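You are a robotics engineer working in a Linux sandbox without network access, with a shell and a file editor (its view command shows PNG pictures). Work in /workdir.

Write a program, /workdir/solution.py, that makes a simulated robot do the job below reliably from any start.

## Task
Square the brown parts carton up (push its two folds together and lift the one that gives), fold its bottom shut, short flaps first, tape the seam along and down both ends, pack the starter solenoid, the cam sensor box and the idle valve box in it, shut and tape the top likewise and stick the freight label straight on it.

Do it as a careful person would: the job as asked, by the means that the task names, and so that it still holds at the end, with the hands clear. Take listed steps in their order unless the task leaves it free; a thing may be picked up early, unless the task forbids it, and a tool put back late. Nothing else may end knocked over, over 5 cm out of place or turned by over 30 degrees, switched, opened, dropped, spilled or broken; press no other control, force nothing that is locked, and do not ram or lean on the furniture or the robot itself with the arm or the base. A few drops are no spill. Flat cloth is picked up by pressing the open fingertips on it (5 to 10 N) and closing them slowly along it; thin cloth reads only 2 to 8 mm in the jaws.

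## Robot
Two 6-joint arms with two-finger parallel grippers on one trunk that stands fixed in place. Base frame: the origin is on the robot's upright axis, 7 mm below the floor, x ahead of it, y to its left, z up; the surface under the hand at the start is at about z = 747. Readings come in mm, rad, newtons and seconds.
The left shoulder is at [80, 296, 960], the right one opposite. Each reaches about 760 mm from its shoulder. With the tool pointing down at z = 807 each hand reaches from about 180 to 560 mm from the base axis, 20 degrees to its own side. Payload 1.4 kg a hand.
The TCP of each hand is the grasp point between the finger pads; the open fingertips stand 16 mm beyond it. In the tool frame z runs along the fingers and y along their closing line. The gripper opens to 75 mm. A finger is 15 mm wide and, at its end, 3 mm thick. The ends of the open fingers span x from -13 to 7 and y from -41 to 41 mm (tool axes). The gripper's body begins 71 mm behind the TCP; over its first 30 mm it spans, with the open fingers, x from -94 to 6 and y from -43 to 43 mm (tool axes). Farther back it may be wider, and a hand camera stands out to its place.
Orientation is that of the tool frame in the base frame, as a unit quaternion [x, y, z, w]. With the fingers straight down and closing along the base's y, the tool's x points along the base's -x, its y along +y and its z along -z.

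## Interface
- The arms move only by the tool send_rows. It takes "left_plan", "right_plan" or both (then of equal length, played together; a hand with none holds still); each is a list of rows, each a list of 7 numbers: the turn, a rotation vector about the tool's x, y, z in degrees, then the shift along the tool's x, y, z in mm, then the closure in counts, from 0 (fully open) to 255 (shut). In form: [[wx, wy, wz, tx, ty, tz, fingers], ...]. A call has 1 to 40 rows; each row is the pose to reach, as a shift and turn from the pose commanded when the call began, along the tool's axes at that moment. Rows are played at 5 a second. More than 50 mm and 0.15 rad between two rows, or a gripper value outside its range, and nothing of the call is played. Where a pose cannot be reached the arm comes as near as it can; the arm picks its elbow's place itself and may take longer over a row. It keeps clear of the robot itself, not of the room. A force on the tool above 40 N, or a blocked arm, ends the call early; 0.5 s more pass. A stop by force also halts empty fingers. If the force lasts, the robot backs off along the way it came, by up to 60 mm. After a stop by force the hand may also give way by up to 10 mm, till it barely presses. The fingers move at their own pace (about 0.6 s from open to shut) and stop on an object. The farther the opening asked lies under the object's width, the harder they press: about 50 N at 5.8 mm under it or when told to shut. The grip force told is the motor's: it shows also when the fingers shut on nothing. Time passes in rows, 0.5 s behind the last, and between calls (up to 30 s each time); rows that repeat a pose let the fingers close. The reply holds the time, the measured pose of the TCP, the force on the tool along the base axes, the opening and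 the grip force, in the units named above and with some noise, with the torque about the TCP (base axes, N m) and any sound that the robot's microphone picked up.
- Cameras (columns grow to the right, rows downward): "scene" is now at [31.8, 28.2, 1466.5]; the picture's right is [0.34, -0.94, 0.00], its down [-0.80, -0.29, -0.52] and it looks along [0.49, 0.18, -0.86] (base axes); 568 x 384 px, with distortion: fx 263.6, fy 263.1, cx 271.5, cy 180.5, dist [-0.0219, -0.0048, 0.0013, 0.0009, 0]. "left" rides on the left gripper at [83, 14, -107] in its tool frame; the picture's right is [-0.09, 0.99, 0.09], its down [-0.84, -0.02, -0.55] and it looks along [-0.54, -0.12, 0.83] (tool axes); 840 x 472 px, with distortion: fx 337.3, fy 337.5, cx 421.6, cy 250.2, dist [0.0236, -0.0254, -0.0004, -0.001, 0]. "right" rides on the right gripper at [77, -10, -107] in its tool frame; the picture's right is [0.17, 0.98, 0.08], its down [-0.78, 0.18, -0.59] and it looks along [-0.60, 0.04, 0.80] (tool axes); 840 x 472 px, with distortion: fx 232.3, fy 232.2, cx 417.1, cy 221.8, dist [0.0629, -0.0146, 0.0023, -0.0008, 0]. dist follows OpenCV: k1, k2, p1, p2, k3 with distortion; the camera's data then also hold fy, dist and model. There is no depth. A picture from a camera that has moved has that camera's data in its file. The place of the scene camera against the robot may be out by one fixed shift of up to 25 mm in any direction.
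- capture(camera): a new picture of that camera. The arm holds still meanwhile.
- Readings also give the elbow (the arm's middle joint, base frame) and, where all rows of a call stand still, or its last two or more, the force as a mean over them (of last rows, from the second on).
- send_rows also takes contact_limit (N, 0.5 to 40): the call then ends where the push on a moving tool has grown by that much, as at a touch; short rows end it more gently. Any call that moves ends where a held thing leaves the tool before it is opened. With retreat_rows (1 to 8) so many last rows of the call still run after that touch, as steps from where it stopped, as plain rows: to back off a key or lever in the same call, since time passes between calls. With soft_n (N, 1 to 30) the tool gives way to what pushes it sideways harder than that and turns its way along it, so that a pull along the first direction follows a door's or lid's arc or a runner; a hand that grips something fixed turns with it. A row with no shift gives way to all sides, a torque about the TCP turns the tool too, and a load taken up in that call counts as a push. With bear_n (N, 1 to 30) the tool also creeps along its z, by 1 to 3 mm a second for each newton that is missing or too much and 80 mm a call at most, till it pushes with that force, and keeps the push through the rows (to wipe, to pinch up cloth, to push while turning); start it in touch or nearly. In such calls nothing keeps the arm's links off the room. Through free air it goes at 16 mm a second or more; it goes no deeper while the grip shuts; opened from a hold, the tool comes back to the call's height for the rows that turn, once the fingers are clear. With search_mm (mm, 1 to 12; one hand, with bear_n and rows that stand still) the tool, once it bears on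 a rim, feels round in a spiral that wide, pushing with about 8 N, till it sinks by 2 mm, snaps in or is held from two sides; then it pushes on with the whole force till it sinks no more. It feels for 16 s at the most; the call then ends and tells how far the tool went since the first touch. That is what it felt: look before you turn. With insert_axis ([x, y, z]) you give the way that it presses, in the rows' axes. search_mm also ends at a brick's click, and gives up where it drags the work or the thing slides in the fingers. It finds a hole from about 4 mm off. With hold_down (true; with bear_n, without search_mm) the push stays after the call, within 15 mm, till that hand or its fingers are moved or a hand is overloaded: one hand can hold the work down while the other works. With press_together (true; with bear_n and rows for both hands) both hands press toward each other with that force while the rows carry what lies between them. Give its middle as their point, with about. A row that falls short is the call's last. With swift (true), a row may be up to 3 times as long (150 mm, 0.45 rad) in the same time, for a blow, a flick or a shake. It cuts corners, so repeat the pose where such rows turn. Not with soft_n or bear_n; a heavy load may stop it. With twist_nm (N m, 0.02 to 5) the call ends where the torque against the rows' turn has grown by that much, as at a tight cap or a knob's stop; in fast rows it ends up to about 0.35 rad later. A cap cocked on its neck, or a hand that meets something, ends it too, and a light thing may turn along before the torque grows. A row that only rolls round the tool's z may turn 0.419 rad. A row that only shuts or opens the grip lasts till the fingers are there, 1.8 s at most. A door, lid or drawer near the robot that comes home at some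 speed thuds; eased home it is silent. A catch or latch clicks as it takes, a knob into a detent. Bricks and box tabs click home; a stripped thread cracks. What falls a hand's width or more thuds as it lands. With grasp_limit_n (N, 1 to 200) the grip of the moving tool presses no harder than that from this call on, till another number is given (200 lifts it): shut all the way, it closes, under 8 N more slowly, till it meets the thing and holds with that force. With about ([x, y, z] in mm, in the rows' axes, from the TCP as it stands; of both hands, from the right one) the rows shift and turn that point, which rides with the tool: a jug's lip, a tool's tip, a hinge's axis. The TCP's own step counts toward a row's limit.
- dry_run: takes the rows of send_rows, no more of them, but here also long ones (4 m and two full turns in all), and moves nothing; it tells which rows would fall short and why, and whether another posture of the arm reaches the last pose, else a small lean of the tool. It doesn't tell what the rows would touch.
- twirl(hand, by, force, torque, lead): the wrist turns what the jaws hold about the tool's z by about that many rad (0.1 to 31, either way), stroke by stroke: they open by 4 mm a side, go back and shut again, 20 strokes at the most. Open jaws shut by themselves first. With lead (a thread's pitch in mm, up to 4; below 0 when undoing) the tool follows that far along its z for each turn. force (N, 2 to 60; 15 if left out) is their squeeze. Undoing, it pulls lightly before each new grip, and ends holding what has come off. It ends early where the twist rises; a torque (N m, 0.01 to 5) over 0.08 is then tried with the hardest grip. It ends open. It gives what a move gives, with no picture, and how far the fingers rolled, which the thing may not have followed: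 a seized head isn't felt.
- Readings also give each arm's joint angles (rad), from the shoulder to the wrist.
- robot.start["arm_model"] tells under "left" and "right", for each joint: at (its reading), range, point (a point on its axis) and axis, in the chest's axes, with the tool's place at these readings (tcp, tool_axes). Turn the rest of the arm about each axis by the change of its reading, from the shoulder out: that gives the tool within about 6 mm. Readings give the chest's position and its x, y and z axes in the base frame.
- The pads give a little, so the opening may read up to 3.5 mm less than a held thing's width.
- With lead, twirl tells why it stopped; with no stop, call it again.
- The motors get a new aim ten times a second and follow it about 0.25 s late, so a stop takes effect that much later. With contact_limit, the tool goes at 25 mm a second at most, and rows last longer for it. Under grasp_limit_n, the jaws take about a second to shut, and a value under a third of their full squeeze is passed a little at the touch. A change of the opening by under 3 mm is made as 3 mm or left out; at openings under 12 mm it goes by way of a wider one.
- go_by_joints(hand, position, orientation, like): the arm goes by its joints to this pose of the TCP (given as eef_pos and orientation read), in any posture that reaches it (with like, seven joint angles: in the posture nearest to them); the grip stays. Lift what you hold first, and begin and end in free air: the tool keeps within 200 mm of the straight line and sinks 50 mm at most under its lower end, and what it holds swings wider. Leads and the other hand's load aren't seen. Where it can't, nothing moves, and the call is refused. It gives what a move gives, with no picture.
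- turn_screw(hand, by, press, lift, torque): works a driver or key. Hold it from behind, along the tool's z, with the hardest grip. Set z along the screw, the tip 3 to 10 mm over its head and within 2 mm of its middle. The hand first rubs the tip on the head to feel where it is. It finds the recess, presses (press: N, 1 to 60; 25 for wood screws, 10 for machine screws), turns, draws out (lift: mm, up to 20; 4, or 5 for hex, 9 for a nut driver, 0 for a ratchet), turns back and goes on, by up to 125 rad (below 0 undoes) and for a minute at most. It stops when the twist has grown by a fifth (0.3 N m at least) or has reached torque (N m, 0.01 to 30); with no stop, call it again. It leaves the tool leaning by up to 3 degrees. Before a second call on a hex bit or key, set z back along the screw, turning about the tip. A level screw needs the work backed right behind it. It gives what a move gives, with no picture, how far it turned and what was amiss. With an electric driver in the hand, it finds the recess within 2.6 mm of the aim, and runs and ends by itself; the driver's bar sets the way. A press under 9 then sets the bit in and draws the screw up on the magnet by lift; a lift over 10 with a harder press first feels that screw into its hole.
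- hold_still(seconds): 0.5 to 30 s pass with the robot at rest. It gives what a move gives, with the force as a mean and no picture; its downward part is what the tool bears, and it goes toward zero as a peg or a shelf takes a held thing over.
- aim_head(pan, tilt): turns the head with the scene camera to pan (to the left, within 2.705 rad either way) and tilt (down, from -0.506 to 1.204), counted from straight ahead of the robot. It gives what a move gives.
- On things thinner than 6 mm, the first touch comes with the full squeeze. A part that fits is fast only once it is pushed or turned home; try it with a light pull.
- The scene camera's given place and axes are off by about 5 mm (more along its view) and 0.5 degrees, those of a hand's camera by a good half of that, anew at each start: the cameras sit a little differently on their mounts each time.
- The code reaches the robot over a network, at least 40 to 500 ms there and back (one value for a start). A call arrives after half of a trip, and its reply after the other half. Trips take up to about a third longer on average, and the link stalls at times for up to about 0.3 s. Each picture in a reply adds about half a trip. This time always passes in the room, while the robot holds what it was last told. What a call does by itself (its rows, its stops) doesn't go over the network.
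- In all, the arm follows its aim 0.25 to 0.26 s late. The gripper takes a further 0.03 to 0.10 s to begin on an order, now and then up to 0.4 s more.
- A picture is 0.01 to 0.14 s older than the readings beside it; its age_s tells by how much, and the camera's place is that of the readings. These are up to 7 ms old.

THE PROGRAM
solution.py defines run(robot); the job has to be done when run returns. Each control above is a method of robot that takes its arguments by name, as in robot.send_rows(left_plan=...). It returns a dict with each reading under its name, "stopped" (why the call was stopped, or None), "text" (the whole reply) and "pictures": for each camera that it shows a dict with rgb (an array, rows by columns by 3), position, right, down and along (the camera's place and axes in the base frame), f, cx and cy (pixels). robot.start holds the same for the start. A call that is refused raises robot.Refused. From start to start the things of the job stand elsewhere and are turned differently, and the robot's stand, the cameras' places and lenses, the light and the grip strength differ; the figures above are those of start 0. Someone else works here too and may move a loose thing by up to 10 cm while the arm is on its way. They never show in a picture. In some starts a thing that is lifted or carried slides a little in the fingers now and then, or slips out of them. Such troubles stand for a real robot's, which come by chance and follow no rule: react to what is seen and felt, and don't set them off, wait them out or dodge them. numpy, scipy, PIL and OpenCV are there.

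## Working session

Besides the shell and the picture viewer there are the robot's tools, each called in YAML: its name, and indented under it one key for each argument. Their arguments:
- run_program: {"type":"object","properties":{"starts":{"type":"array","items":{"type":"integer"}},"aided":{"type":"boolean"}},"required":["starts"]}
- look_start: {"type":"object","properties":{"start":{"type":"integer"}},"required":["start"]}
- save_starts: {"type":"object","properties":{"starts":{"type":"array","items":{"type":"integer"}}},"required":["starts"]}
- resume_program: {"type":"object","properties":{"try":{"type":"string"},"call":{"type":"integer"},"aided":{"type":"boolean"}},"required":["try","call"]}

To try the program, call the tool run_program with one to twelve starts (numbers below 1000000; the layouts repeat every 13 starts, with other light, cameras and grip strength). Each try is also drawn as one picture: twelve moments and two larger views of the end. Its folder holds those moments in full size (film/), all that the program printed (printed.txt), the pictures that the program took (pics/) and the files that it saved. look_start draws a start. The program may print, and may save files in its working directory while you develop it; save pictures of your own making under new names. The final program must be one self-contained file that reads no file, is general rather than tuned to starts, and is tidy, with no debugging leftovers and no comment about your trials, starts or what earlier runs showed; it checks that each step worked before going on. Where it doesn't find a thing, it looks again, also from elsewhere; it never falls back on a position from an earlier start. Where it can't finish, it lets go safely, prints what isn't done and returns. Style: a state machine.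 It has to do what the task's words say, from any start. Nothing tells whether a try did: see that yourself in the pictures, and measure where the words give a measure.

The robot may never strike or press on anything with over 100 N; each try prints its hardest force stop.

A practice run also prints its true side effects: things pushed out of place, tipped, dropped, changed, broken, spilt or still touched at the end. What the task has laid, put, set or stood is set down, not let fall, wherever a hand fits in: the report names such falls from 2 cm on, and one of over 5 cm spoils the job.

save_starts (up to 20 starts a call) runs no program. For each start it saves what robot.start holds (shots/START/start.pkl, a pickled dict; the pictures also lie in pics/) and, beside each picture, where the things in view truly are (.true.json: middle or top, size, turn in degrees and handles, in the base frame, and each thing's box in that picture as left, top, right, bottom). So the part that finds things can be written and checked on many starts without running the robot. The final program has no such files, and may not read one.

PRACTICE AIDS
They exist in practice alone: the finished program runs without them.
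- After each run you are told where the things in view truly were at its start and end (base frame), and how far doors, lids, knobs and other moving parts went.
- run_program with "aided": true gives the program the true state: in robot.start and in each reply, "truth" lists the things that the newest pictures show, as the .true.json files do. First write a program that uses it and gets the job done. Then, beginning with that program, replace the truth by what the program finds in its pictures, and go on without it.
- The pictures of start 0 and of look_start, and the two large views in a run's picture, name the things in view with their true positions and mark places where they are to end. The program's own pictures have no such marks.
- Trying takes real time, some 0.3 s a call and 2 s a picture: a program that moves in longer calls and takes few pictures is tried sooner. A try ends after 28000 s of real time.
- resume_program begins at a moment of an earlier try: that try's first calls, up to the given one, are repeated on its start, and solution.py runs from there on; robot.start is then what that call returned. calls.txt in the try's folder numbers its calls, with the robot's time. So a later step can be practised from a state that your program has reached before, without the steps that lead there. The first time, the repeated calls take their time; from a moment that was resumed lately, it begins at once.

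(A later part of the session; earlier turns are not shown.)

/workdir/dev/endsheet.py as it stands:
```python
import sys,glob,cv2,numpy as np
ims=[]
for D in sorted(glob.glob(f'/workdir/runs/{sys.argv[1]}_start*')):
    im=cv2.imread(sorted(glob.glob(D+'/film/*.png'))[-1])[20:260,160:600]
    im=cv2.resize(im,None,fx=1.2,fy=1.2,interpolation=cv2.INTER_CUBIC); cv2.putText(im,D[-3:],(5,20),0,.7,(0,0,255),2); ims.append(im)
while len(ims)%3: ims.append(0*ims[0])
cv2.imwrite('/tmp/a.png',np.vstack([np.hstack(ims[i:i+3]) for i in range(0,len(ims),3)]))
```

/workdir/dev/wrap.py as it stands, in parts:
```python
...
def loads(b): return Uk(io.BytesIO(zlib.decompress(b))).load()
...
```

run_program:
  starts: [170,171,172,173,174,175,176,177,178,179,180,181]

```text
start 170: the program ran to its end; ended at 1251 s after 482 calls; force stops 0; side effects: none; picture: runs/135_start170/film.png
truly, at the start (base frame, mm): brown parts carton middle [507.0, -181.0, 739.0], turned -121.0 degrees; starter solenoid middle [403.0, 139.0, 761.0], turned -6.0 degrees; brown parts carton inside top [469.0, -158.0, 821.0], turned -121.0 degrees; cam sensor box middle [401.0, 310.0, 757.0], turned 66.0 degrees; idle valve box middle [541.0, 74.0, 762.0], turned 10.0 degrees; freight label middle [493.0, 260.0, 812.0], turned -98.0 degrees; brown parts carton front bottom flap middle [429.0, -134.0, 739.0], turned to 0.0 degrees (shut 90.0, open 0.0); brown parts carton back bottom flap middle [347.0, -272.0, 748.0], turned to 0.0 degrees (shut 90.0, open 0.0); brown parts carton left bottom flap middle [450.0, -106.0, 746.0], turned to 0.0 degrees (shut 90.0, open 0.0); brown parts carton right bottom flap middle [333.0, -304.0, 742.0], turned to -0.0 degrees (shut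 90.0, open 0.0); brown parts carton back wall middle [426.0, -318.0, 748.0], turned to 178.0 degrees (shut 90.0, open 0.0); brown parts carton left wall middle [525.0, -151.0, 746.0], turned to 2.0 degrees (shut 90.0, open 0.0); brown parts carton front top flap middle [586.0, -228.0, 739.0], turned to 0.0 degrees (shut 90.0, open 0.0); brown parts carton left top flap middle [601.0, -195.0, 746.0], turned to 0.0 degrees (shut 90.0, open 0.0); brown parts carton back top flap middle [504.0, -365.0, 748.0], turned to 0.0 degrees (shut 90.0, open 0.0); label feeder middle [518.0, 257.0, 775.0], turned -98.0 degrees
truly, at the end (base frame, mm): brown parts carton middle [573.0, -91.0, 790.0], turned -41.0 degrees; idle valve box middle [474.0, -105.0, 769.0], turned -38.0 degrees; freight label middle [546.0, -130.0, 842.0], turned -131.0 degrees; label feeder middle [518.0, 257.0, 775.0], turned -98.0 degrees; red tape gun middle [413.0, -533.0, 766.0], turned 17.0 degrees
truly, parts that move: brown parts carton front bottom flap turns from 90 (shut) to 0 (open) degrees: 0 at the start, 0 to 90.3 on the way, 90 at the end; brown parts carton back bottom flap turns from 90 (shut) to 0 (open) degrees: 0 at the start, -2.4 to 90.3 on the way, 90 at the end; brown parts carton left bottom flap turns from 90 (shut) to 0 (open) degrees: 0 at the start, -5.6 to 154.3 on the way, 89.7 at the end; brown parts carton right bottom flap turns from 90 (shut) to 0 (open) degrees: -0 at the start, -0.2 to 153.4 on the way, 89.7 at the end; brown parts carton back wall turns from 90 (shut) to 0 (open) degrees: 178 at the start, 45 to 178 on the way, 90.8 at the end; brown parts carton left wall turns from 90 (shut) to 0 (open) degrees: 2 at the start, 2 to 135 on the way, 89.2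 at the end; brown parts carton front top flap turns from 90 (shut) to 0 (open) degrees: 0 at the start, -1.3 to 90.3 on the way, 90.2 at the end; brown parts carton left top flap turns from 90 (shut) to 0 (open) degrees: 0 at the start, -1.3 to 114.9 on the way, 89.9 at the end
The carton is packed, taped and labelled.

start 171: the program ran to its end; ended at 1475 s after 577 calls; force stops 0; side effects: none; picture: runs/135_start171/film.png
truly, at the start (base frame, mm): brown parts carton middle [365.0, -111.0, 748.0], turned -109.0 degrees; starter solenoid middle [512.0, 120.0, 770.0], turned -110.0 degrees; brown parts carton inside top [323.0, -96.0, 830.0], turned -109.0 degrees; cam sensor box middle [597.0, 25.0, 766.0], turned 97.0 degrees; idle valve box middle [606.0, 248.0, 771.0], turned -39.0 degrees; freight label middle [737.0, -60.0, 822.0], turned -138.0 degrees; brown parts carton back bottom flap middle [227.0, -233.0, 758.0], turned to 0.0 degrees (shut 90.0, open 0.0); brown parts carton back wall middle [313.0, -262.0, 758.0], turned to 178.0 degrees (shut 90.0, open 0.0); brown parts carton front bottom flap middle [278.0, -81.0, 748.0], turned to 0.0 degrees (shut 90.0, open 0.0); brown parts carton left bottom flap middle [293.0, -49.0, 755.0], turned to 0.0 degrees (shut 90.0, open 0.0); brown parts carton left wall middle [376.0, -78.0, 755.0], turned to 2.0 degrees (shut 90.0, open 0.0); brown parts carton back top flap middle [400.0, -292.0, 758.0], turned to 0.0 degrees (shut 90.0, open 0.0); brown parts carton front top flap middle [451.0, -140.0, 748.0], turned to 0.0 degrees (shut 90.0, open 0.0); brown parts carton left top flap middle [459.0, -106.0, 755.0], turned to 0.0 degrees (shut 90.0, open 0.0); red tape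 gun middle [241.0, -475.0, 776.0], turned 2.0 degrees
truly, at the end (base frame, mm): brown parts carton middle [520.0, -98.0, 799.0], turned -43.0 degrees; idle valve box middle [403.0, -123.0, 779.0], turned 140.0 degrees; freight label middle [438.0, -185.0, 851.0], turned -132.0 degrees; red tape gun middle [238.0, -478.0, 776.0], turned 1.0 degrees
truly, parts that move: brown parts carton back bottom flap turns from 90 (shut) to 0 (open) degrees: 0 at the start, -6.5 to 90.3 on the way, 90 at the end; brown parts carton back wall turns from 90 (shut) to 0 (open) degrees: 178 at the start, 45 to 178 on the way, 90.7 at the end; brown parts carton front bottom flap turns from 90 (shut) to 0 (open) degrees: 0 at the start, -5.9 to 90.3 on the way, 90 at the end; brown parts carton left bottom flap turns from 90 (shut) to 0 (open) degrees: 0 at the start, -7.4 to 156.7 on the way, 89.7 at the end; brown parts carton left wall turns from 90 (shut) to 0 (open) degrees: 2 at the start, 2 to 135 on the way, 89.3 at the end; brown parts carton back top flap turns from 90 (shut) to 0 (open) degrees: 0 at the start, -1.9 to 90.3 on the way, 90.2 at the end; brown parts carton front top flap turns from 90 (shut) to 0 (open) degrees: 0 at the start, -3.5 to 90.3 on the way, 90.2 at the end; brown parts carton left top flap turns from 90 (shut) to 0 (open) degrees: 0 at the start, -3.1 to 113.8 on the way, 89.9 at the end
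Trouble in standing the carton bottom up: something is in the right hand's way.
Trouble in standing the carton bottom up: a move fell short.
Trouble in folding the short bottom flaps: something keeps a flap from folding.
Trouble in folding the short bottom flaps: something is in the right hand's way.
Trouble in folding the short bottom flaps: a move fell short.
Trouble in folding the short bottom flaps: a short flap has not gone in.
The carton is packed, taped and labelled.

start 172: the program ran to its end; ended at 1155 s after 456 calls; force stops 0; side effects: none; picture: runs/135_start172/film.png
truly, at the start (base frame, mm): brown parts carton middle [473.0, -12.0, 749.0], turned -85.0 degrees; starter solenoid middle [269.0, 169.0, 771.0], turned -92.0 degrees; brown parts carton inside top [429.0, -16.0, 830.0], turned -85.0 degrees; cam sensor box middle [403.0, 209.0, 767.0], turned -46.0 degrees; idle valve box middle [433.0, 325.0, 772.0], turned -55.0 degrees; freight label middle [591.0, 174.0, 822.0], turned -100.0 degrees; brown parts carton front bottom flap middle [382.0, -20.0, 749.0], turned to 0.0 degrees (shut 90.0, open 0.0); brown parts carton left bottom flap middle [383.0, 15.0, 755.0], turned to 0.0 degrees (shut 90.0, open 0.0); brown parts carton back bottom flap middle [397.0, -179.0, 758.0], turned to 0.0 degrees (shut 90.0, open 0.0); brown parts carton left wall middle [470.0, 23.0, 755.0], turned to 2.0 degrees (shut 90.0, open 0.0); brown parts carton back wall middle [488.0, -171.0, 758.0], turned to 178.0 degrees (shut 90.0, open 0.0); label feeder middle [617.0, 170.0, 784.0], turned -100.0 degrees; brown parts carton left top flap middle [557.0, 31.0, 755.0], turned to 0.0 degrees (shut 90.0, open 0.0); brown parts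 carton front top flap middle [564.0, -3.0, 749.0], turned to 0.0 degrees (shut 90.0, open 0.0); brown parts carton back top flap middle [579.0, -163.0, 758.0], turned to 0.0 degrees (shut 90.0, open 0.0)
truly, at the end (base frame, mm): brown parts carton middle [533.0, -69.0, 799.0], turned -40.0 degrees; idle valve box middle [426.0, -99.0, 779.0], turned -40.0 degrees; freight label middle [461.0, -162.0, 852.0], turned -130.0 degrees; red tape gun middle [464.0, -455.0, 776.0], turned 56.0 degrees; label feeder middle [617.0, 170.0, 784.0], turned -100.0 degrees
truly, parts that move: brown parts carton front bottom flap turns from 90 (shut) to 0 (open) degrees: 0 at the start, 0 to 90.3 on the way, 90 at the end; brown parts carton left bottom flap turns from 90 (shut) to 0 (open) degrees: 0 at the start, -5.5 to 157.4 on the way, 89.7 at the end; brown parts carton back bottom flap turns from 90 (shut) to 0 (open) degrees: 0 at the start, -2.4 to 90.3 on the way, 90 at the end; brown parts carton left wall turns from 90 (shut) to 0 (open) degrees: 2 at the start, 2 to 135 on the way, 89.1 at the end; brown parts carton back wall turns from 90 (shut) to 0 (open) degrees: 178 at the start, 45 to 178 on the way, 90.9 at the end; brown parts carton left top flap turns from 90 (shut) to 0 (open) degrees: 0 at the start, -1.7 to 110.5 on the way, 89.9 at the end; brown parts carton front top flap turns from 90 (shut) to 0 (open) degrees: 0 at the start, 0 to 90.3 on the way, 90.2 at the end; brown parts carton back top flap turns from 90 (shut) to 0 (open) degrees: 0 at the start, -1.6 to 90.3 on the way, 90.2 at the end
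The carton is packed, taped and labelled.

start 173: the program ran to its end; ended at 1354 s after 495 calls; force stops 0; side effects: none; picture: runs/135_start173/film.png
truly, at the start (base frame, mm): brown parts carton middle [457.0, -135.0, 747.0], turned -73.0 degrees; starter solenoid middle [523.0, 266.0, 768.0], turned 67.0 degrees; brown parts carton inside top [414.0, -147.0, 828.0], turned -73.0 degrees; cam sensor box middle [398.0, 67.0, 767.0], turned -36.0 degrees; idle valve box middle [515.0, 100.0, 772.0], turned -178.0 degrees; freight label middle [692.0, 113.0, 820.0], turned -83.0 degrees; brown parts carton front bottom flap middle [369.0, -161.0, 747.0], turned to 0.0 degrees (shut 90.0, open 0.0); brown parts carton left bottom flap middle [363.0, -126.0, 753.0], turned to 0.0 degrees (shut 90.0, open 0.0); brown parts carton back bottom flap middle [415.0, -314.0, 756.0], turned to 0.0 degrees (shut 90.0, open 0.0); brown parts carton left wall middle [447.0, -101.0, 753.0], turned to 2.0 degrees (shut 90.0, open 0.0); brown parts carton back wall middle [502.0, -288.0, 756.0], turned to 178.0 degrees (shut 90.0, open 0.0); brown parts carton left top flap middle [530.0, -76.0, 753.0], turned to 0.0 degrees (shut 90.0, open 0.0); brown parts carton front top flap middle [544.0, -109.0, 747.0], turned to 0.0 degrees (shut 90.0, open 0.0); brown parts carton back top flap middle [590.0, -262.0, 756.0], turned to 0.0 degrees (shut 90.0, open 0.0)
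truly, at the end (base frame, mm): brown parts carton middle [596.0, -10.0, 797.0], turned -33.0 degrees; brown parts carton inside top [552.0, -79.0, 753.0], turned -33.0 degrees; idle valve box middle [498.0, -43.0, 779.0], turned 148.0 degrees; freight label middle [539.0, -109.0, 850.0], turned -122.0 degrees
truly, parts that move: brown parts carton front bottom flap turns from 90 (shut) to 0 (open) degrees: 0 at the start, -2.8 to 90.3 on the way, 90 at the end; brown parts carton left bottom flap turns from 90 (shut) to 0 (open) degrees: 0 at the start, -5.6 to 155.1 on the way, 89.7 at the end; brown parts carton back bottom flap turns from 90 (shut) to 0 (open) degrees: 0 at the start, -2.7 to 90.3 on the way, 90 at the end; brown parts carton left wall turns from 90 (shut) to 0 (open) degrees: 2 at the start, 2 to 135 on the way, 89.2 at the end; brown parts carton back wall turns from 90 (shut) to 0 (open) degrees: 178 at the start, 45 to 178 on the way, 90.8 at the end; brown parts carton left top flap turns from 90 (shut) to 0 (open) degrees: 0 at the start, -0.8 to 115.6 on the way, 89.9 at the end; brown parts carton front top flap turns from 90 (shut) to 0 (open) degrees: 0 at the start, 0 to 90.3 on the way, 90.2 at the end; brown parts carton back top flap turns from 90 (shut) to 0 (open) degrees: 0 at the start, -3 to 90.3 on the way, 90.2 at the end
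Trouble in squaring the carton up: the carton's folds have not given.
The carton is packed, taped and labelled.

start 174: the program ran to its end; ended at 1196 s after 464 calls; force stops 0; side effects: none; picture: runs/135_start174/film.png
truly, at the start (base frame, mm): brown parts carton middle [499.0, -122.0, 735.0], turned -95.0 degrees; starter solenoid middle [384.0, 223.0, 757.0], turned 78.0 degrees; brown parts carton inside top [454.0, -118.0, 816.0], turned -95.0 degrees; cam sensor box middle [529.0, 245.0, 752.0], turned 124.0 degrees; idle valve box middle [516.0, 104.0, 756.0], turned 44.0 degrees; freight label middle [635.0, 148.0, 808.0], turned -95.0 degrees; brown parts carton left bottom flap middle [414.0, -80.0, 741.0], turned to 0.0 degrees (shut 90.0, open 0.0); brown parts carton front bottom flap middle [407.0, -115.0, 735.0], turned to 0.0 degrees (shut 90.0, open 0.0); brown parts carton back bottom flap middle [395.0, -274.0, 744.0], turned to 0.0 degrees (shut 90.0, open 0.0); brown parts carton left wall middle [501.0, -87.0, 741.0], turned to 2.0 degrees (shut 90.0, open 0.0); brown parts carton back wall middle [486.0, -281.0, 744.0], turned to 178.0 degrees (shut 90.0, open 0.0); brown parts carton left top flap middle [588.0, -94.0, 741.0], turned to 0.0 degrees (shut 90.0, open 0.0); brown parts carton front top flap middle [590.0, -129.0, 735.0], turned to 0.0 degrees (shut 90.0, open 0.0)
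truly, at the end (base frame, mm): brown parts carton middle [583.0, 26.0, 785.0], turned -29.0 degrees; idle valve box middle [476.0, -29.0, 763.0], turned -30.0 degrees; freight label middle [532.0, -76.0, 838.0], turned -119.0 degrees; red tape gun middle [479.0, -533.0, 762.0], turned -40.0 degrees
truly, parts that move: brown parts carton left bottom flap turns from 90 (shut) to 0 (open) degrees: 0 at the start, -5.6 to 154.6 on the way, 89.7 at the end; brown parts carton front bottom flap turns from 90 (shut) to 0 (open) degrees: 0 at the start, 0 to 90.3 on the way, 90 at the end; brown parts carton back bottom flap turns from 90 (shut) to 0 (open) degrees: 0 at the start, -2.3 to 90.3 on the way, 90 at the end; brown parts carton left wall turns from 90 (shut) to 0 (open) degrees: 2 at the start, 2 to 135 on the way, 89.1 at the end; brown parts carton back wall turns from 90 (shut) to 0 (open) degrees: 178 at the start, 45 to 178 on the way, 90.9 at the end; brown parts carton left top flap turns from 90 (shut) to 0 (open) degrees: 0 at the start, -2.1 to 111.8 on the way, 89.9 at the end; brown parts carton front top flap turns from 90 (shut) to 0 (open) degrees: 0 at the start, -0.1 to 90.3 on the way, 90.2 at the end; brown parts carton back top flap turns from 90 (shut) to 0 (open) degrees: 0 at the start, -1.8 to 90.3 on the way, 90.2 at the end
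The carton is packed, taped and labelled.

start 175: the program ran to its end; ended at 1210 s after 471 calls; force stops 0; side effects: none; picture: runs/135_start175/film.png
truly, at the start (base frame, mm): starter solenoid middle [554.0, 126.0, 767.0], turned 176.0 degrees; brown parts carton inside top [459.0, -88.0, 828.0], turned -112.0 degrees; cam sensor box middle [575.0, 363.0, 765.0], turned -165.0 degrees; idle valve box middle [439.0, 149.0, 770.0], turned -160.0 degrees; freight label middle [680.0, 131.0, 819.0], turned -93.0 degrees; brown parts carton back bottom flap middle [356.0, -220.0, 755.0], turned to 0.0 degrees (shut 90.0, open 0.0); brown parts carton right bottom flap middle [347.0, -254.0, 749.0], turned to -0.0 degrees (shut 90.0, open 0.0); brown parts carton front bottom flap middle [415.0, -71.0, 746.0], turned to 0.0 degrees (shut 90.0, open 0.0); brown parts carton left bottom flap middle [432.0, -40.0, 753.0], turned to 0.0 degrees (shut 90.0, open 0.0); brown parts carton back wall middle [441.0, -253.0, 755.0], turned to 178.0 degrees (shut 90.0, open 0.0); brown parts carton left wall middle [513.0, -72.0, 753.0], turned to 2.0 degrees (shut 90.0, open 0.0); brown parts carton back top flap middle [526.0, -287.0, 755.0], turned to 0.0 degrees (shut 90.0, open 0.0); brown parts carton front top flap middle [585.0, -139.0, 746.0], turned to 0.0 degrees (shut 90.0, open 0.0); brown parts carton left top flap middle [594.0, -104.0, 753.0], turned to 0.0 degrees (shut 90.0, open 0.0)
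truly, at the end (base frame, mm): brown parts carton middle [584.0, -67.0, 796.0], turned -41.0 degrees; idle valve box middle [473.0, -94.0, 777.0], turned 141.0 degrees; freight label middle [512.0, -156.0, 849.0], turned -130.0 degrees
truly, parts that move: brown parts carton back bottom flap turns from 90 (shut) to 0 (open) degrees: 0 at the start, -2.3 to 90.3 on the way, 90 at the end; brown parts carton right bottom flap turns from 90 (shut) to 0 (open) degrees: -0 at the start, -0 to 153.7 on the way, 89.7 at the end; brown parts carton front bottom flap turns from 90 (shut) to 0 (open) degrees: 0 at the start, 0 to 90.3 on the way, 90 at the end; brown parts carton left bottom flap turns from 90 (shut) to 0 (open) degrees: 0 at the start, -5.6 to 156.2 on the way, 89.7 at the end; brown parts carton back wall turns from 90 (shut) to 0 (open) degrees: 178 at the start, 45 to 178 on the way, 90.7 at the end; brown parts carton left wall turns from 90 (shut) to 0 (open) degrees: 2 at the start, 2 to 135 on the way, 89.3 at the end; brown parts carton back top flap turns from 90 (shut) to 0 (open) degrees: 0 at the start, -2.9 to 90.3 on the way, 90.2 at the end; brown parts carton front top flap turns from 90 (shut) to 0 (open) degrees: 0 at the start, -0.3 to 90.3 on the way, 90.2 at the end
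Trouble in taping the top: a move ended early, stopped in row 5 (right hand): the held thing left the tool.
The carton is packed, taped and labelled.

start 176: the program ran to its end; ended at 1210 s after 474 calls; force stops 0; side effects: none; picture: runs/135_start176/film.png
truly, at the start (base frame, mm): brown parts carton middle [504.0, -144.0, 750.0], turned -112.0 degrees; starter solenoid middle [422.0, 299.0, 772.0], turned 122.0 degrees; brown parts carton inside top [463.0, -127.0, 831.0], turned -112.0 degrees; cam sensor box middle [339.0, 111.0, 769.0], turned 102.0 degrees; idle valve box middle [445.0, 78.0, 774.0], turned -4.0 degrees; freight label middle [569.0, 213.0, 823.0], turned -103.0 degrees; brown parts carton back bottom flap middle [360.0, -258.0, 759.0], turned to 0.0 degrees (shut 90.0, open 0.0); brown parts carton front bottom flap middle [420.0, -110.0, 750.0], turned to 0.0 degrees (shut 90.0, open 0.0); brown parts carton left bottom flap middle [436.0, -79.0, 756.0], turned to 0.0 degrees (shut 90.0, open 0.0); brown parts carton right bottom flap middle [351.0, -292.0, 753.0], turned to -0.0 degrees (shut 90.0, open 0.0); brown parts carton back wall middle [445.0, -292.0, 759.0], turned to 178.0 degrees (shut 90.0, open 0.0); brown parts carton left wall middle [517.0, -111.0, 756.0], turned to 2.0 degrees (shut 90.0, open 0.0); brown parts carton back top flap middle [530.0, -326.0, 759.0], turned to 0.0 degrees (shut 90.0, open 0.0); brown parts carton front top flap middle [589.0, -178.0, 750.0], turned to 0.0 degrees (shut 90.0, open 0.0); brown parts carton left top flap middle [599.0, -144.0, 756.0], turned to 0.0 degrees (shut 90.0, open 0.0); red tape gun middle [454.0, -516.0, 777.0], turned 42.0 degrees
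truly, at the end (base frame, mm): brown parts carton middle [555.0, -64.0, 800.0], turned -37.0 degrees; idle valve box middle [451.0, -82.0, 781.0], turned -33.0 degrees; freight label middle [488.0, -162.0, 853.0], turned -126.0 degrees; red tape gun middle [455.0, -516.0, 777.0], turned 43.0 degrees; label feeder middle [594.0, 207.0, 785.0], turned -103.0 degrees
truly, parts that move: brown parts carton back bottom flap turns from 90 (shut) to 0 (open) degrees: 0 at the start, -2.6 to 90.3 on the way, 90 at the end; brown parts carton front bottom flap turns from 90 (shut) to 0 (open) degrees: 0 at the start, 0 to 90.3 on the way, 90 at the end; brown parts carton left bottom flap turns from 90 (shut) to 0 (open) degrees: 0 at the start, -5.7 to 156.2 on the way, 89.7 at the end; brown parts carton right bottom flap turns from 90 (shut) to 0 (open) degrees: -0 at the start, -0 to 154 on the way, 89.7 at the end; brown parts carton back wall turns from 90 (shut) to 0 (open) degrees: 178 at the start, 45 to 178 on the way, 90.8 at the end; brown parts carton left wall turns from 90 (shut) to 0 (open) degrees: 2 at the start, 2 to 135 on the way, 89.2 at the end; brown parts carton back top flap turns from 90 (shut) to 0 (open) degrees: 0 at the start, -1.8 to 90.3 on the way, 90.2 at the end; brown parts carton front top flap turns from 90 (shut) to 0 (open) degrees: 0 at the start, 0 to 90.3 on the way, 90.2 at the end
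The carton is packed, taped and labelled.

start 177: the program ran to its end; ended at 1364 s after 549 calls; force stops 0; side effects: none; picture: runs/135_start177/film.png
truly, at the start (base frame, mm): brown parts carton middle [378.0, -123.0, 734.0], turned -96.0 degrees; starter solenoid middle [320.0, 281.0, 756.0], turned 68.0 degrees; brown parts carton inside top [334.0, -118.0, 816.0], turned -96.0 degrees; cam sensor box middle [309.0, 148.0, 752.0], turned 46.0 degrees; idle valve box middle [412.0, 137.0, 757.0], turned 110.0 degrees; freight label middle [549.0, 137.0, 808.0], turned -69.0 degrees; brown parts carton left bottom flap middle [295.0, -79.0, 741.0], turned to 0.0 degrees (shut 90.0, open 0.0); brown parts carton front bottom flap middle [287.0, -113.0, 734.0], turned to 0.0 degrees (shut 90.0, open 0.0); brown parts carton left wall middle [382.0, -88.0, 741.0], turned to 2.0 degrees (shut 90.0, open 0.0); brown parts carton back bottom flap middle [271.0, -272.0, 744.0], turned to 0.0 degrees (shut 90.0, open 0.0); brown parts carton left top flap middle [469.0, -97.0, 741.0], turned to 0.0 degrees (shut 90.0, open 0.0); brown parts carton back wall middle [362.0, -282.0, 744.0], turned to 178.0 degrees (shut 90.0, open 0.0); label feeder middle [574.0, 146.0, 770.0], turned -69.0 degrees; brown parts carton front top flap middle [469.0, -132.0, 734.0], turned to 0.0 degrees (shut 90.0, open 0.0); brown parts carton back top flap middle [453.0, -291.0, 744.0], turned to 0.0 degrees (shut 90.0, open 0.0)
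truly, at the end (base frame, mm): brown parts carton middle [492.0, -97.0, 785.0], turned -46.0 degrees; brown parts carton inside top [434.0, -155.0, 740.0], turned -46.0 degrees; idle valve box middle [390.0, -115.0, 764.0], turned 140.0 degrees; freight label middle [412.0, -183.0, 837.0], turned -135.0 degrees; red tape gun middle [464.0, -464.0, 761.0], turned -19.0 degrees; label feeder middle [574.0, 146.0, 770.0], turned -69.0 degrees
truly, parts that move: brown parts carton left bottom flap turns from 90 (shut) to 0 (open) degrees: 0 at the start, -5.8 to 154.9 on the way, 89.7 at the end; brown parts carton front bottom flap turns from 90 (shut) to 0 (open) degrees: 0 at the start, 0 to 90.3 on the way, 90 at the end; brown parts carton left wall turns from 90 (shut) to 0 (open) degrees: 2 at the start, 2 to 135 on the way, 87.6 at the end; brown parts carton back bottom flap turns from 90 (shut) to 0 (open) degrees: 0 at the start, -2.4 to 90.3 on the way, 90 at the end; brown parts carton left top flap turns from 90 (shut) to 0 (open) degrees: 0 at the start, -1.2 to 113.6 on the way, 89.9 at the end; brown parts carton back wall turns from 90 (shut) to 0 (open) degrees: 178 at the start, 45 to 178 on the way, 92.4 at the end; brown parts carton front top flap turns from 90 (shut) to 0 (open) degrees: 0 at the start, -0.9 to 90.3 on the way, 90.2 at the end; brown parts carton back top flap turns from 90 (shut) to 0 (open) degrees: 0 at the start, -0.8 to 90.3 on the way, 90.2 at the end
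Trouble in taping the top: the roller finds no hold on the seam.
Trouble in taping the top: the roller finds no hold on the seam.
The carton is packed, taped and labelled.

start 178: the program ran to its end; ended at 1405 s after 476 calls; force stops 0; side effects: none; picture: runs/135_start178/film.png
truly, at the start (base frame, mm): brown parts carton middle [380.0, -138.0, 751.0], turned -95.0 degrees; starter solenoid middle [358.0, 230.0, 772.0], turned -124.0 degrees; brown parts carton inside top [336.0, -134.0, 832.0], turned -95.0 degrees; cam sensor box middle [284.0, 118.0, 770.0], turned 133.0 degrees; idle valve box middle [368.0, 32.0, 776.0], turned 108.0 degrees; freight label middle [517.0, 132.0, 824.0], turned -95.0 degrees; brown parts carton front bottom flap middle [289.0, -130.0, 751.0], turned to 0.0 degrees (shut 90.0, open 0.0); brown parts carton left bottom flap middle [296.0, -96.0, 757.0], turned to 0.0 degrees (shut 90.0, open 0.0); brown parts carton back bottom flap middle [276.0, -290.0, 760.0], turned to 0.0 degrees (shut 90.0, open 0.0); brown parts carton left wall middle [383.0, -103.0, 757.0], turned to 2.0 degrees (shut 90.0, open 0.0); brown parts carton back wall middle [367.0, -297.0, 760.0], turned to 178.0 degrees (shut 90.0, open 0.0); brown parts carton left top flap middle [470.0, -110.0, 757.0], turned to 0.0 degrees (shut 90.0, open 0.0); brown parts carton front top flap middle [471.0, -145.0, 751.0], turned to 0.0 degrees (shut 90.0, open 0.0); brown parts carton back top flap middle [458.0, -304.0, 760.0], turned to 0.0 degrees (shut 90.0, open 0.0); label feeder middle [543.0, 130.0, 786.0], turned -95.0 degrees
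truly, at the end (base frame, mm): brown parts carton middle [527.0, -51.0, 801.0], turned -37.0 degrees; brown parts carton inside top [479.0, -117.0, 757.0], turned -37.0 degrees; idle valve box middle [425.0, -77.0, 783.0], turned 141.0 degrees; freight label middle [461.0, -148.0, 854.0], turned -127.0 degrees; red tape gun middle [371.0, -542.0, 778.0], turned 1.0 degrees; label feeder middle [543.0, 130.0, 786.0], turned -95.0 degrees
truly, parts that move: brown parts carton front bottom flap turns from 90 (shut) to 0 (open) degrees: 0 at the start, 0 to 90.3 on the way, 90 at the end; brown parts carton left bottom flap turns from 90 (shut) to 0 (open) degrees: 0 at the start, -5.6 to 156.5 on the way, 89.7 at the end; brown parts carton back bottom flap turns from 90 (shut) to 0 (open) degrees: 0 at the start, -2.1 to 90.3 on the way, 90 at the end; brown parts carton left wall turns from 90 (shut) to 0 (open) degrees: 2 at the start, 2 to 135 on the way, 89 at the end; brown parts carton back wall turns from 90 (shut) to 0 (open) degrees: 178 at the start, 45 to 178 on the way, 91 at the end; brown parts carton left top flap turns from 90 (shut) to 0 (open) degrees: 0 at the start, -0.5 to 115.1 on the way, 89.9 at the end; brown parts carton front top flap turns from 90 (shut) to 0 (open) degrees: 0 at the start, -2 to 90.3 on the way, 90.2 at the end; brown parts carton back top flap turns from 90 (shut) to 0 (open) degrees: 0 at the start, -2.5 to 90.3 on the way, 90.2 at the end
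The carton is packed, taped and labelled.

start 179: the program ran to its end; ended at 1240 s after 489 calls; force stops 0; side effects: none; picture: runs/135_start179/film.png
truly, at the start (base frame, mm): brown parts carton middle [407.0, 10.0, 745.0], turned -108.0 degrees; starter solenoid middle [401.0, 238.0, 767.0], turned -20.0 degrees; brown parts carton inside top [364.0, 24.0, 827.0], turned -108.0 degrees; cam sensor box middle [281.0, 241.0, 763.0], turned 118.0 degrees; idle valve box middle [336.0, 362.0, 768.0], turned -166.0 degrees; freight label middle [487.0, 390.0, 819.0], turned -82.0 degrees; brown parts carton back bottom flap middle [271.0, -114.0, 755.0], turned to 0.0 degrees (shut 90.0, open 0.0); brown parts carton front bottom flap middle [320.0, 38.0, 745.0], turned to 0.0 degrees (shut 90.0, open 0.0); brown parts carton left bottom flap middle [334.0, 70.0, 752.0], turned to 0.0 degrees (shut 90.0, open 0.0); brown parts carton back wall middle [358.0, -142.0, 755.0], turned to 178.0 degrees (shut 90.0, open 0.0); brown parts carton left wall middle [417.0, 43.0, 752.0], turned to 2.0 degrees (shut 90.0, open 0.0); label feeder middle [512.0, 394.0, 781.0], turned -82.0 degrees; brown parts carton back top flap middle [444.0, -170.0, 755.0], turned to 0.0 degrees (shut 90.0, open 0.0); brown parts carton front top flap middle [494.0, -18.0, 745.0], turned to 0.0 degrees (shut 90.0, open 0.0); brown parts carton left top flap middle [501.0, 16.0, 752.0], turned to 0.0 degrees (shut 90.0, open 0.0)
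truly, at the end (base frame, mm): brown parts carton middle [572.0, -86.0, 796.0], turned -42.0 degrees; idle valve box middle [453.0, -111.0, 775.0], turned 139.0 degrees; freight label middle [543.0, -121.0, 848.0], turned -132.0 degrees; label feeder middle [512.0, 394.0, 781.0], turned -82.0 degrees
truly, parts that move: brown parts carton back bottom flap turns from 90 (shut) to 0 (open) degrees: 0 at the start, -2.1 to 90.3 on the way, 90 at the end; brown parts carton front bottom flap turns from 90 (shut) to 0 (open) degrees: 0 at the start, 0 to 90.3 on the way, 90 at the end; brown parts carton left bottom flap turns from 90 (shut) to 0 (open) degrees: 0 at the start, -6 to 154.3 on the way, 89.7 at the end; brown parts carton back wall turns from 90 (shut) to 0 (open) degrees: 178 at the start, 45 to 178 on the way, 90.7 at the end; brown parts carton left wall turns from 90 (shut) to 0 (open) degrees: 2 at the start, 2 to 135 on the way, 89.3 at the end; brown parts carton back top flap turns from 90 (shut) to 0 (open) degrees: 0 at the start, -2.4 to 90.3 on the way, 90.2 at the end; brown parts carton front top flap turns from 90 (shut) to 0 (open) degrees: 0 at the start, 0 to 90.3 on the way, 90.2 at the end; brown parts carton left top flap turns from 90 (shut) to 0 (open) degrees: 0 at the start, -0.7 to 115.8 on the way, 89.9 at the end
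The carton is packed, taped and labelled.

start 180: the program ran to its end; ended at 1219 s after 484 calls; force stops 0; side effects: none; picture: runs/135_start180/film.png
truly, at the start (base frame, mm): brown parts carton middle [411.0, -131.0, 740.0], turned -90.0 degrees; starter solenoid middle [385.0, 127.0, 763.0], turned -130.0 degrees; brown parts carton inside top [367.0, -130.0, 822.0], turned -90.0 degrees; cam sensor box middle [608.0, 79.0, 757.0], turned 121.0 degrees; idle valve box middle [451.0, 251.0, 762.0], turned -146.0 degrees; freight label middle [647.0, 199.0, 814.0], turned -113.0 degrees; brown parts carton left bottom flap middle [324.0, -95.0, 747.0], turned to 0.0 degrees (shut 90.0, open 0.0); brown parts carton front bottom flap middle [320.0, -130.0, 740.0], turned to 0.0 degrees (shut 90.0, open 0.0); brown parts carton left wall middle [412.0, -96.0, 747.0], turned to 2.0 degrees (shut 90.0, open 0.0); brown parts carton back bottom flap middle [319.0, -290.0, 750.0], turned to 0.0 degrees (shut 90.0, open 0.0); brown parts carton left top flap middle [499.0, -96.0, 747.0], turned to 0.0 degrees (shut 90.0, open 0.0); brown parts carton front top flap middle [503.0, -131.0, 740.0], turned to 0.0 degrees (shut 90.0, open 0.0); brown parts carton back wall middle [410.0, -291.0, 750.0], turned to 178.0 degrees (shut 90.0, open 0.0); brown parts carton back top flap middle [501.0, -291.0, 750.0], turned to 0.0 degrees (shut 90.0, open 0.0)
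truly, at the end (base frame, mm): brown parts carton middle [577.0, -26.0, 791.0], turned -37.0 degrees; brown parts carton inside top [529.0, -91.0, 746.0], turned -37.0 degrees; idle valve box middle [467.0, -68.0, 769.0], turned 145.0 degrees; freight label middle [511.0, -123.0, 843.0], turned -126.0 degrees; red tape gun middle [512.0, -534.0, 767.0], turned 41.0 degrees
truly, parts that move: brown parts carton left bottom flap turns from 90 (shut) to 0 (open) degrees: 0 at the start, -5.8 to 154.7 on the way, 89.7 at the end; brown parts carton front bottom flap turns from 90 (shut) to 0 (open) degrees: 0 at the start, 0 to 90.3 on the way, 90 at the end; brown parts carton left wall turns from 90 (shut) to 0 (open) degrees: 2 at the start, 2 to 135 on the way, 89.2 at the end; brown parts carton back bottom flap turns from 90 (shut) to 0 (open) degrees: 0 at the start, -2.4 to 90.3 on the way, 90 at the end; brown parts carton left top flap turns from 90 (shut) to 0 (open) degrees: 0 at the start, -4.2 to 114 on the way, 89.9 at the end; brown parts carton front top flap turns from 90 (shut) to 0 (open) degrees: 0 at the start, -0.2 to 90.3 on the way, 90.2 at the end; brown parts carton back wall turns from 90 (shut) to 0 (open) degrees: 178 at the start, 45 to 178 on the way, 90.8 at the end; brown parts carton back top flap turns from 90 (shut) to 0 (open) degrees: 0 at the start, -0.9 to 90.3 on the way, 90.2 at the end
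The carton is packed, taped and labelled.

start 181: the program ran to its end; ended at 1348 s after 491 calls; force stops 0; side effects: none; picture: runs/135_start181/film.png
truly, at the start (base frame, mm): brown parts carton middle [414.0, -91.0, 748.0], turned -92.0 degrees; starter solenoid middle [389.0, 261.0, 768.0], turned 132.0 degrees; brown parts carton inside top [370.0, -90.0, 829.0], turned -92.0 degrees; cam sensor box middle [354.0, 73.0, 765.0], turned -13.0 degrees; idle valve box middle [506.0, 108.0, 770.0], turned 21.0 degrees; freight label middle [529.0, 262.0, 821.0], turned -101.0 degrees; brown parts carton front bottom flap middle [323.0, -88.0, 748.0], turned to 0.0 degrees (shut 90.0, open 0.0); brown parts carton left bottom flap middle [328.0, -53.0, 754.0], turned to 0.0 degrees (shut 90.0, open 0.0); brown parts carton left wall middle [416.0, -56.0, 754.0], turned to 2.0 degrees (shut 90.0, open 0.0); brown parts carton back bottom flap middle [317.0, -248.0, 757.0], turned to 0.0 degrees (shut 90.0, open 0.0); brown parts carton back wall middle [408.0, -251.0, 757.0], turned to 178.0 degrees (shut 90.0, open 0.0); brown parts carton left top flap middle [503.0, -60.0, 754.0], turned to 0.0 degrees (shut 90.0, open 0.0); brown parts carton front top flap middle [506.0, -95.0, 748.0], turned to 0.0 degrees (shut 90.0, open 0.0); brown parts carton back top flap middle [500.0, -255.0, 757.0], turned to 0.0 degrees (shut 90.0, open 0.0); label feeder middle [554.0, 257.0, 783.0], turned -101.0 degrees
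truly, at the end (base frame, mm): brown parts carton middle [551.0, -74.0, 798.0], turned -41.0 degrees; brown parts carton inside top [497.0, -135.0, 754.0], turned -41.0 degrees; idle valve box middle [451.0, -80.0, 777.0], turned -41.0 degrees; freight label middle [476.0, -164.0, 851.0], turned -131.0 degrees; label feeder middle [554.0, 257.0, 783.0], turned -101.0 degrees; red tape gun middle [445.0, -500.0, 775.0], turned -36.0 degrees
truly, parts that move: brown parts carton front bottom flap turns from 90 (shut) to 0 (open) degrees: 0 at the start, 0 to 90.3 on the way, 90 at the end; brown parts carton left bottom flap turns from 90 (shut) to 0 (open) degrees: 0 at the start, -5.6 to 155.2 on the way, 89.7 at the end; brown parts carton left wall turns from 90 (shut) to 0 (open) degrees: 2 at the start, 2 to 135 on the way, 87.6 at the end; brown parts carton back bottom flap turns from 90 (shut) to 0 (open) degrees: 0 at the start, -4 to 90.3 on the way, 90 at the end; brown parts carton back wall turns from 90 (shut) to 0 (open) degrees: 178 at the start, 45 to 178 on the way, 92.4 at the end; brown parts carton left top flap turns from 90 (shut) to 0 (open) degrees: 0 at the start, -1.4 to 111.9 on the way, 89.9 at the end; brown parts carton front top flap turns from 90 (shut) to 0 (open) degrees: 0 at the start, -1.4 to 90.3 on the way, 90.2 at the end; brown parts carton back top flap turns from 90 (shut) to 0 (open) degrees: 0 at the start, -3.2 to 90.3 on the way, 90.2 at the end
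The carton is packed, taped and labelled.
```

```bash
cd /workdir; cp solution.py /workdir/dev/solution_135.py; python3 dev/endsheet.py 135; for d in runs/135_*; do echo "$d $(tail -1 $d/calls.txt)"; done
```

```text
runs/135_start170 482 1250.7 s capture
runs/135_start171 577 1475.0 s send_rows
runs/135_start172 456 1155.1 s capture
runs/135_start173 495 1353.9 s capture
runs/135_start174 464 1195.7 s capture
runs/135_start175 471 1210.3 s capture
runs/135_start176 474 1210.1 s capture
runs/135_start177 549 1364.0 s capture
runs/135_start178 476 1404.4 s capture
runs/135_start179 489 1240.2 s capture
runs/135_start180 484 1218.6 s capture
runs/135_start181 491 1348.1 s capture
```

View /tmp/a.png

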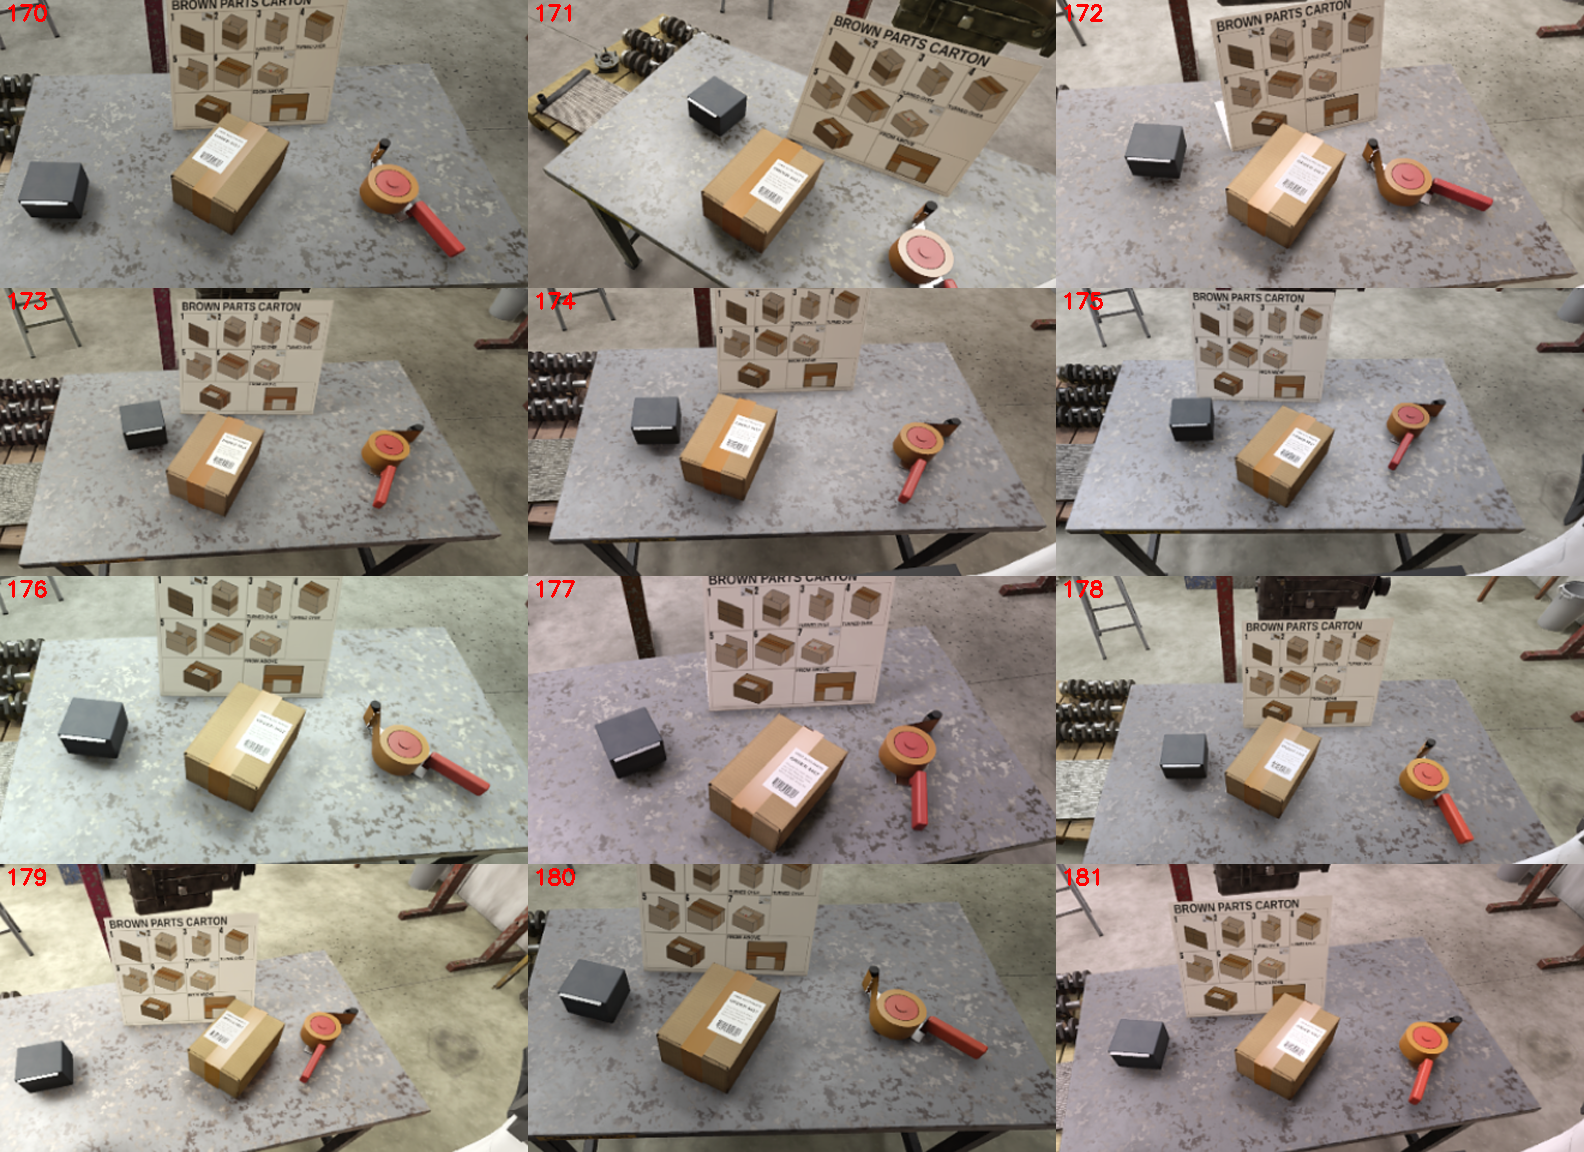

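```bash
cd /workdir && sed -n '/^def calibrate/,$p' src/calib.py | head -30; grep -n "^POSTURES\|^SIGHTS\|^[A-Z_]* = " src/calib.py; sed -n 95,113p src/model.py; cat mk; cat dev/endpics.py; python3 - <<'EOF'
exec(open('/workdir/dev/pre.py').read())
np.set_printoptions(precision=2,suppress=True)
job=loads(open('/workdir/runs/127_start151/ck_476.pkl','rb').read())['job']; c=job.carton
print(c.K,c.square,c.bottom,c.top,job.rig.table)
EOF
```

```text
def calibrate(rig):
    """Fits both arms, the scene camera and the bench's height to one another, and finds the bench's outline."""
    scene = rig.raw_view("scene")
    grid = level_grid(160, 860, -700, 560, rig.table, 2.0)
    texture, bare = bench_texture(scene, grid)
    tint = np.log(cv2.GaussianBlur(scene.sample(grid), (0, 0), 3).astype(np.float32) + 8)
    tint = tint[..., 0] - tint[..., 2]
    bare &= cv2.erode((np.abs(tint - np.median(tint[bare])) < 0.25).astype(np.uint8), np.ones((17, 17))) > 0
    shots, matched = [], []
    for hand, arm in rig.arms.items():
        for q in SURVEY:
            rig.swing(rest=4, **{hand: q})
            view = rig.raw_view(hand)
            joints = ik(hand, view.T @ inv(arm.mount))[0]
            found = register(view, texture, bare, grid)
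            if found:
                matched.append(found[0] - scene.T[:3, 3])
                some = np.linspace(0, len(found[0]) - 1, min(len(found[0]), 60)).astype(int)
                shots.append((hand, joints, view, matched[-1][some], found[1][some]))
        rig.swing(rest=0, **{hand: PARK[hand]})
        if sum(shot[0] == hand for shot in shots) < 5:
            raise Failed(f"the {hand} hand's camera does not make out the bench")

    def on_bench(x, rays):
        eye, rays = scene.T[:3, 3] + x[:3], rays @ small_pose(x)[:3, :3].T
        return eye + rays * ((rig.table + x[6] - eye[2]) / rays[:, 2:])

    def misfits(x):
        errors = {"left": x[7:25], "right": x[25:]}
        return 0.4 * np.concatenate([view.project(on_bench(x, rays), rig.arms[hand].camera(joints, errors[hand])) - pixels
1:SURVEY = np.array([[-0.4, 0.0, 1.7, 1.3, 1.3, -1.2], [0.6, 0.3, 1.9, 0.8, 2.3, -1.6], [0.5, 0.2, 1.8, 0.9, 1.4, -1.0],
5:ARM_SPREAD = np.r_[2, 2, 2, 4, 3, 5, 10, 10, 6, 0.7, 0.7, 0.2, 3, 3, 3, 0.4, 0.4, 0.4]
6:SCENE_SPREAD = np.r_[14, 14, 14, 0.6, 0.6, 0.6, 12]
        """Its pose at x, y, turned the short way till its seam runs along yaw."""
        return self.shifted(x - self.K[0, 3], y - self.K[1, 3], wrap(yaw - heading(self.K[:3, 0]), 180))

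    def at(self, K):
        return Carton(K, self.square, self.bottom, self.top)

    def become(self, rig, other):
        vars(self).update(vars(other))
        rig.room["carton"] = self.boxes()

    def flaps(self, end):
        return self.bottom if end > 0 else self.top

    def folded(self, end, side, angle):
        other = self.at(self.K)
        other.flaps(end)[side] = angle
        return other


#!/usr/bin/env python3
"""mk [final] [ck.pkl] [X=val ...] [extra.py]"""
import sys,base64
M='lib0 vis0 rig calib model plan see find fold tape turn pack top label job'.split()
s='\n\n'.join(open(f'/workdir/src/{m}.py').read().strip('\n')+'\n' for m in M)
if 'final' not in sys.argv:
    s+='\n\n'+open('/workdir/dev/wrap.py').read()
    for a in sys.argv[1:]:
        if a.endswith('.pkl'): s+='CK=%r\n'%base64.b64encode(open(a,'rb').read()).decode()
        elif a.endswith('.py'): s+=open(a).read()
        else: k,v=a.split('='); s+=f'{k}={v if v.isdigit() else repr(v)}\n'
open('/workdir/solution.py','w').write(s); compile(s,'solution.py','exec')
import cv2,glob,sys,numpy as np
ims=[]
for f in sorted(glob.glob(f'/workdir/runs/{sys.argv[1]}_start*/ends.png')):
    a=cv2.imread(f); a=np.pad(a,((14,0),(0,190-a.shape[1]),(0,0))); cv2.putText(a,f.split('start')[1].split('/')[0],(2,11),0,0.4,(255,255,255)); ims.append(a)
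while len(ims)%6: ims.append(ims[0]*0)
cv2.imwrite('/tmp/a.png',np.vstack([np.hstack(ims[k:k+6]) for k in range(0,len(ims),6)]))
[[   0.64   -0.77   -0.    470.3 ]
 [  -0.77   -0.64    0.   -194.66]
 [  -0.      0.     -1.    786.49]
 [   0.      0.      0.      1.  ]] 90.0 [90. 90. 90. 90.] [90. 90. 90. 90.] 734.2441551354623
```

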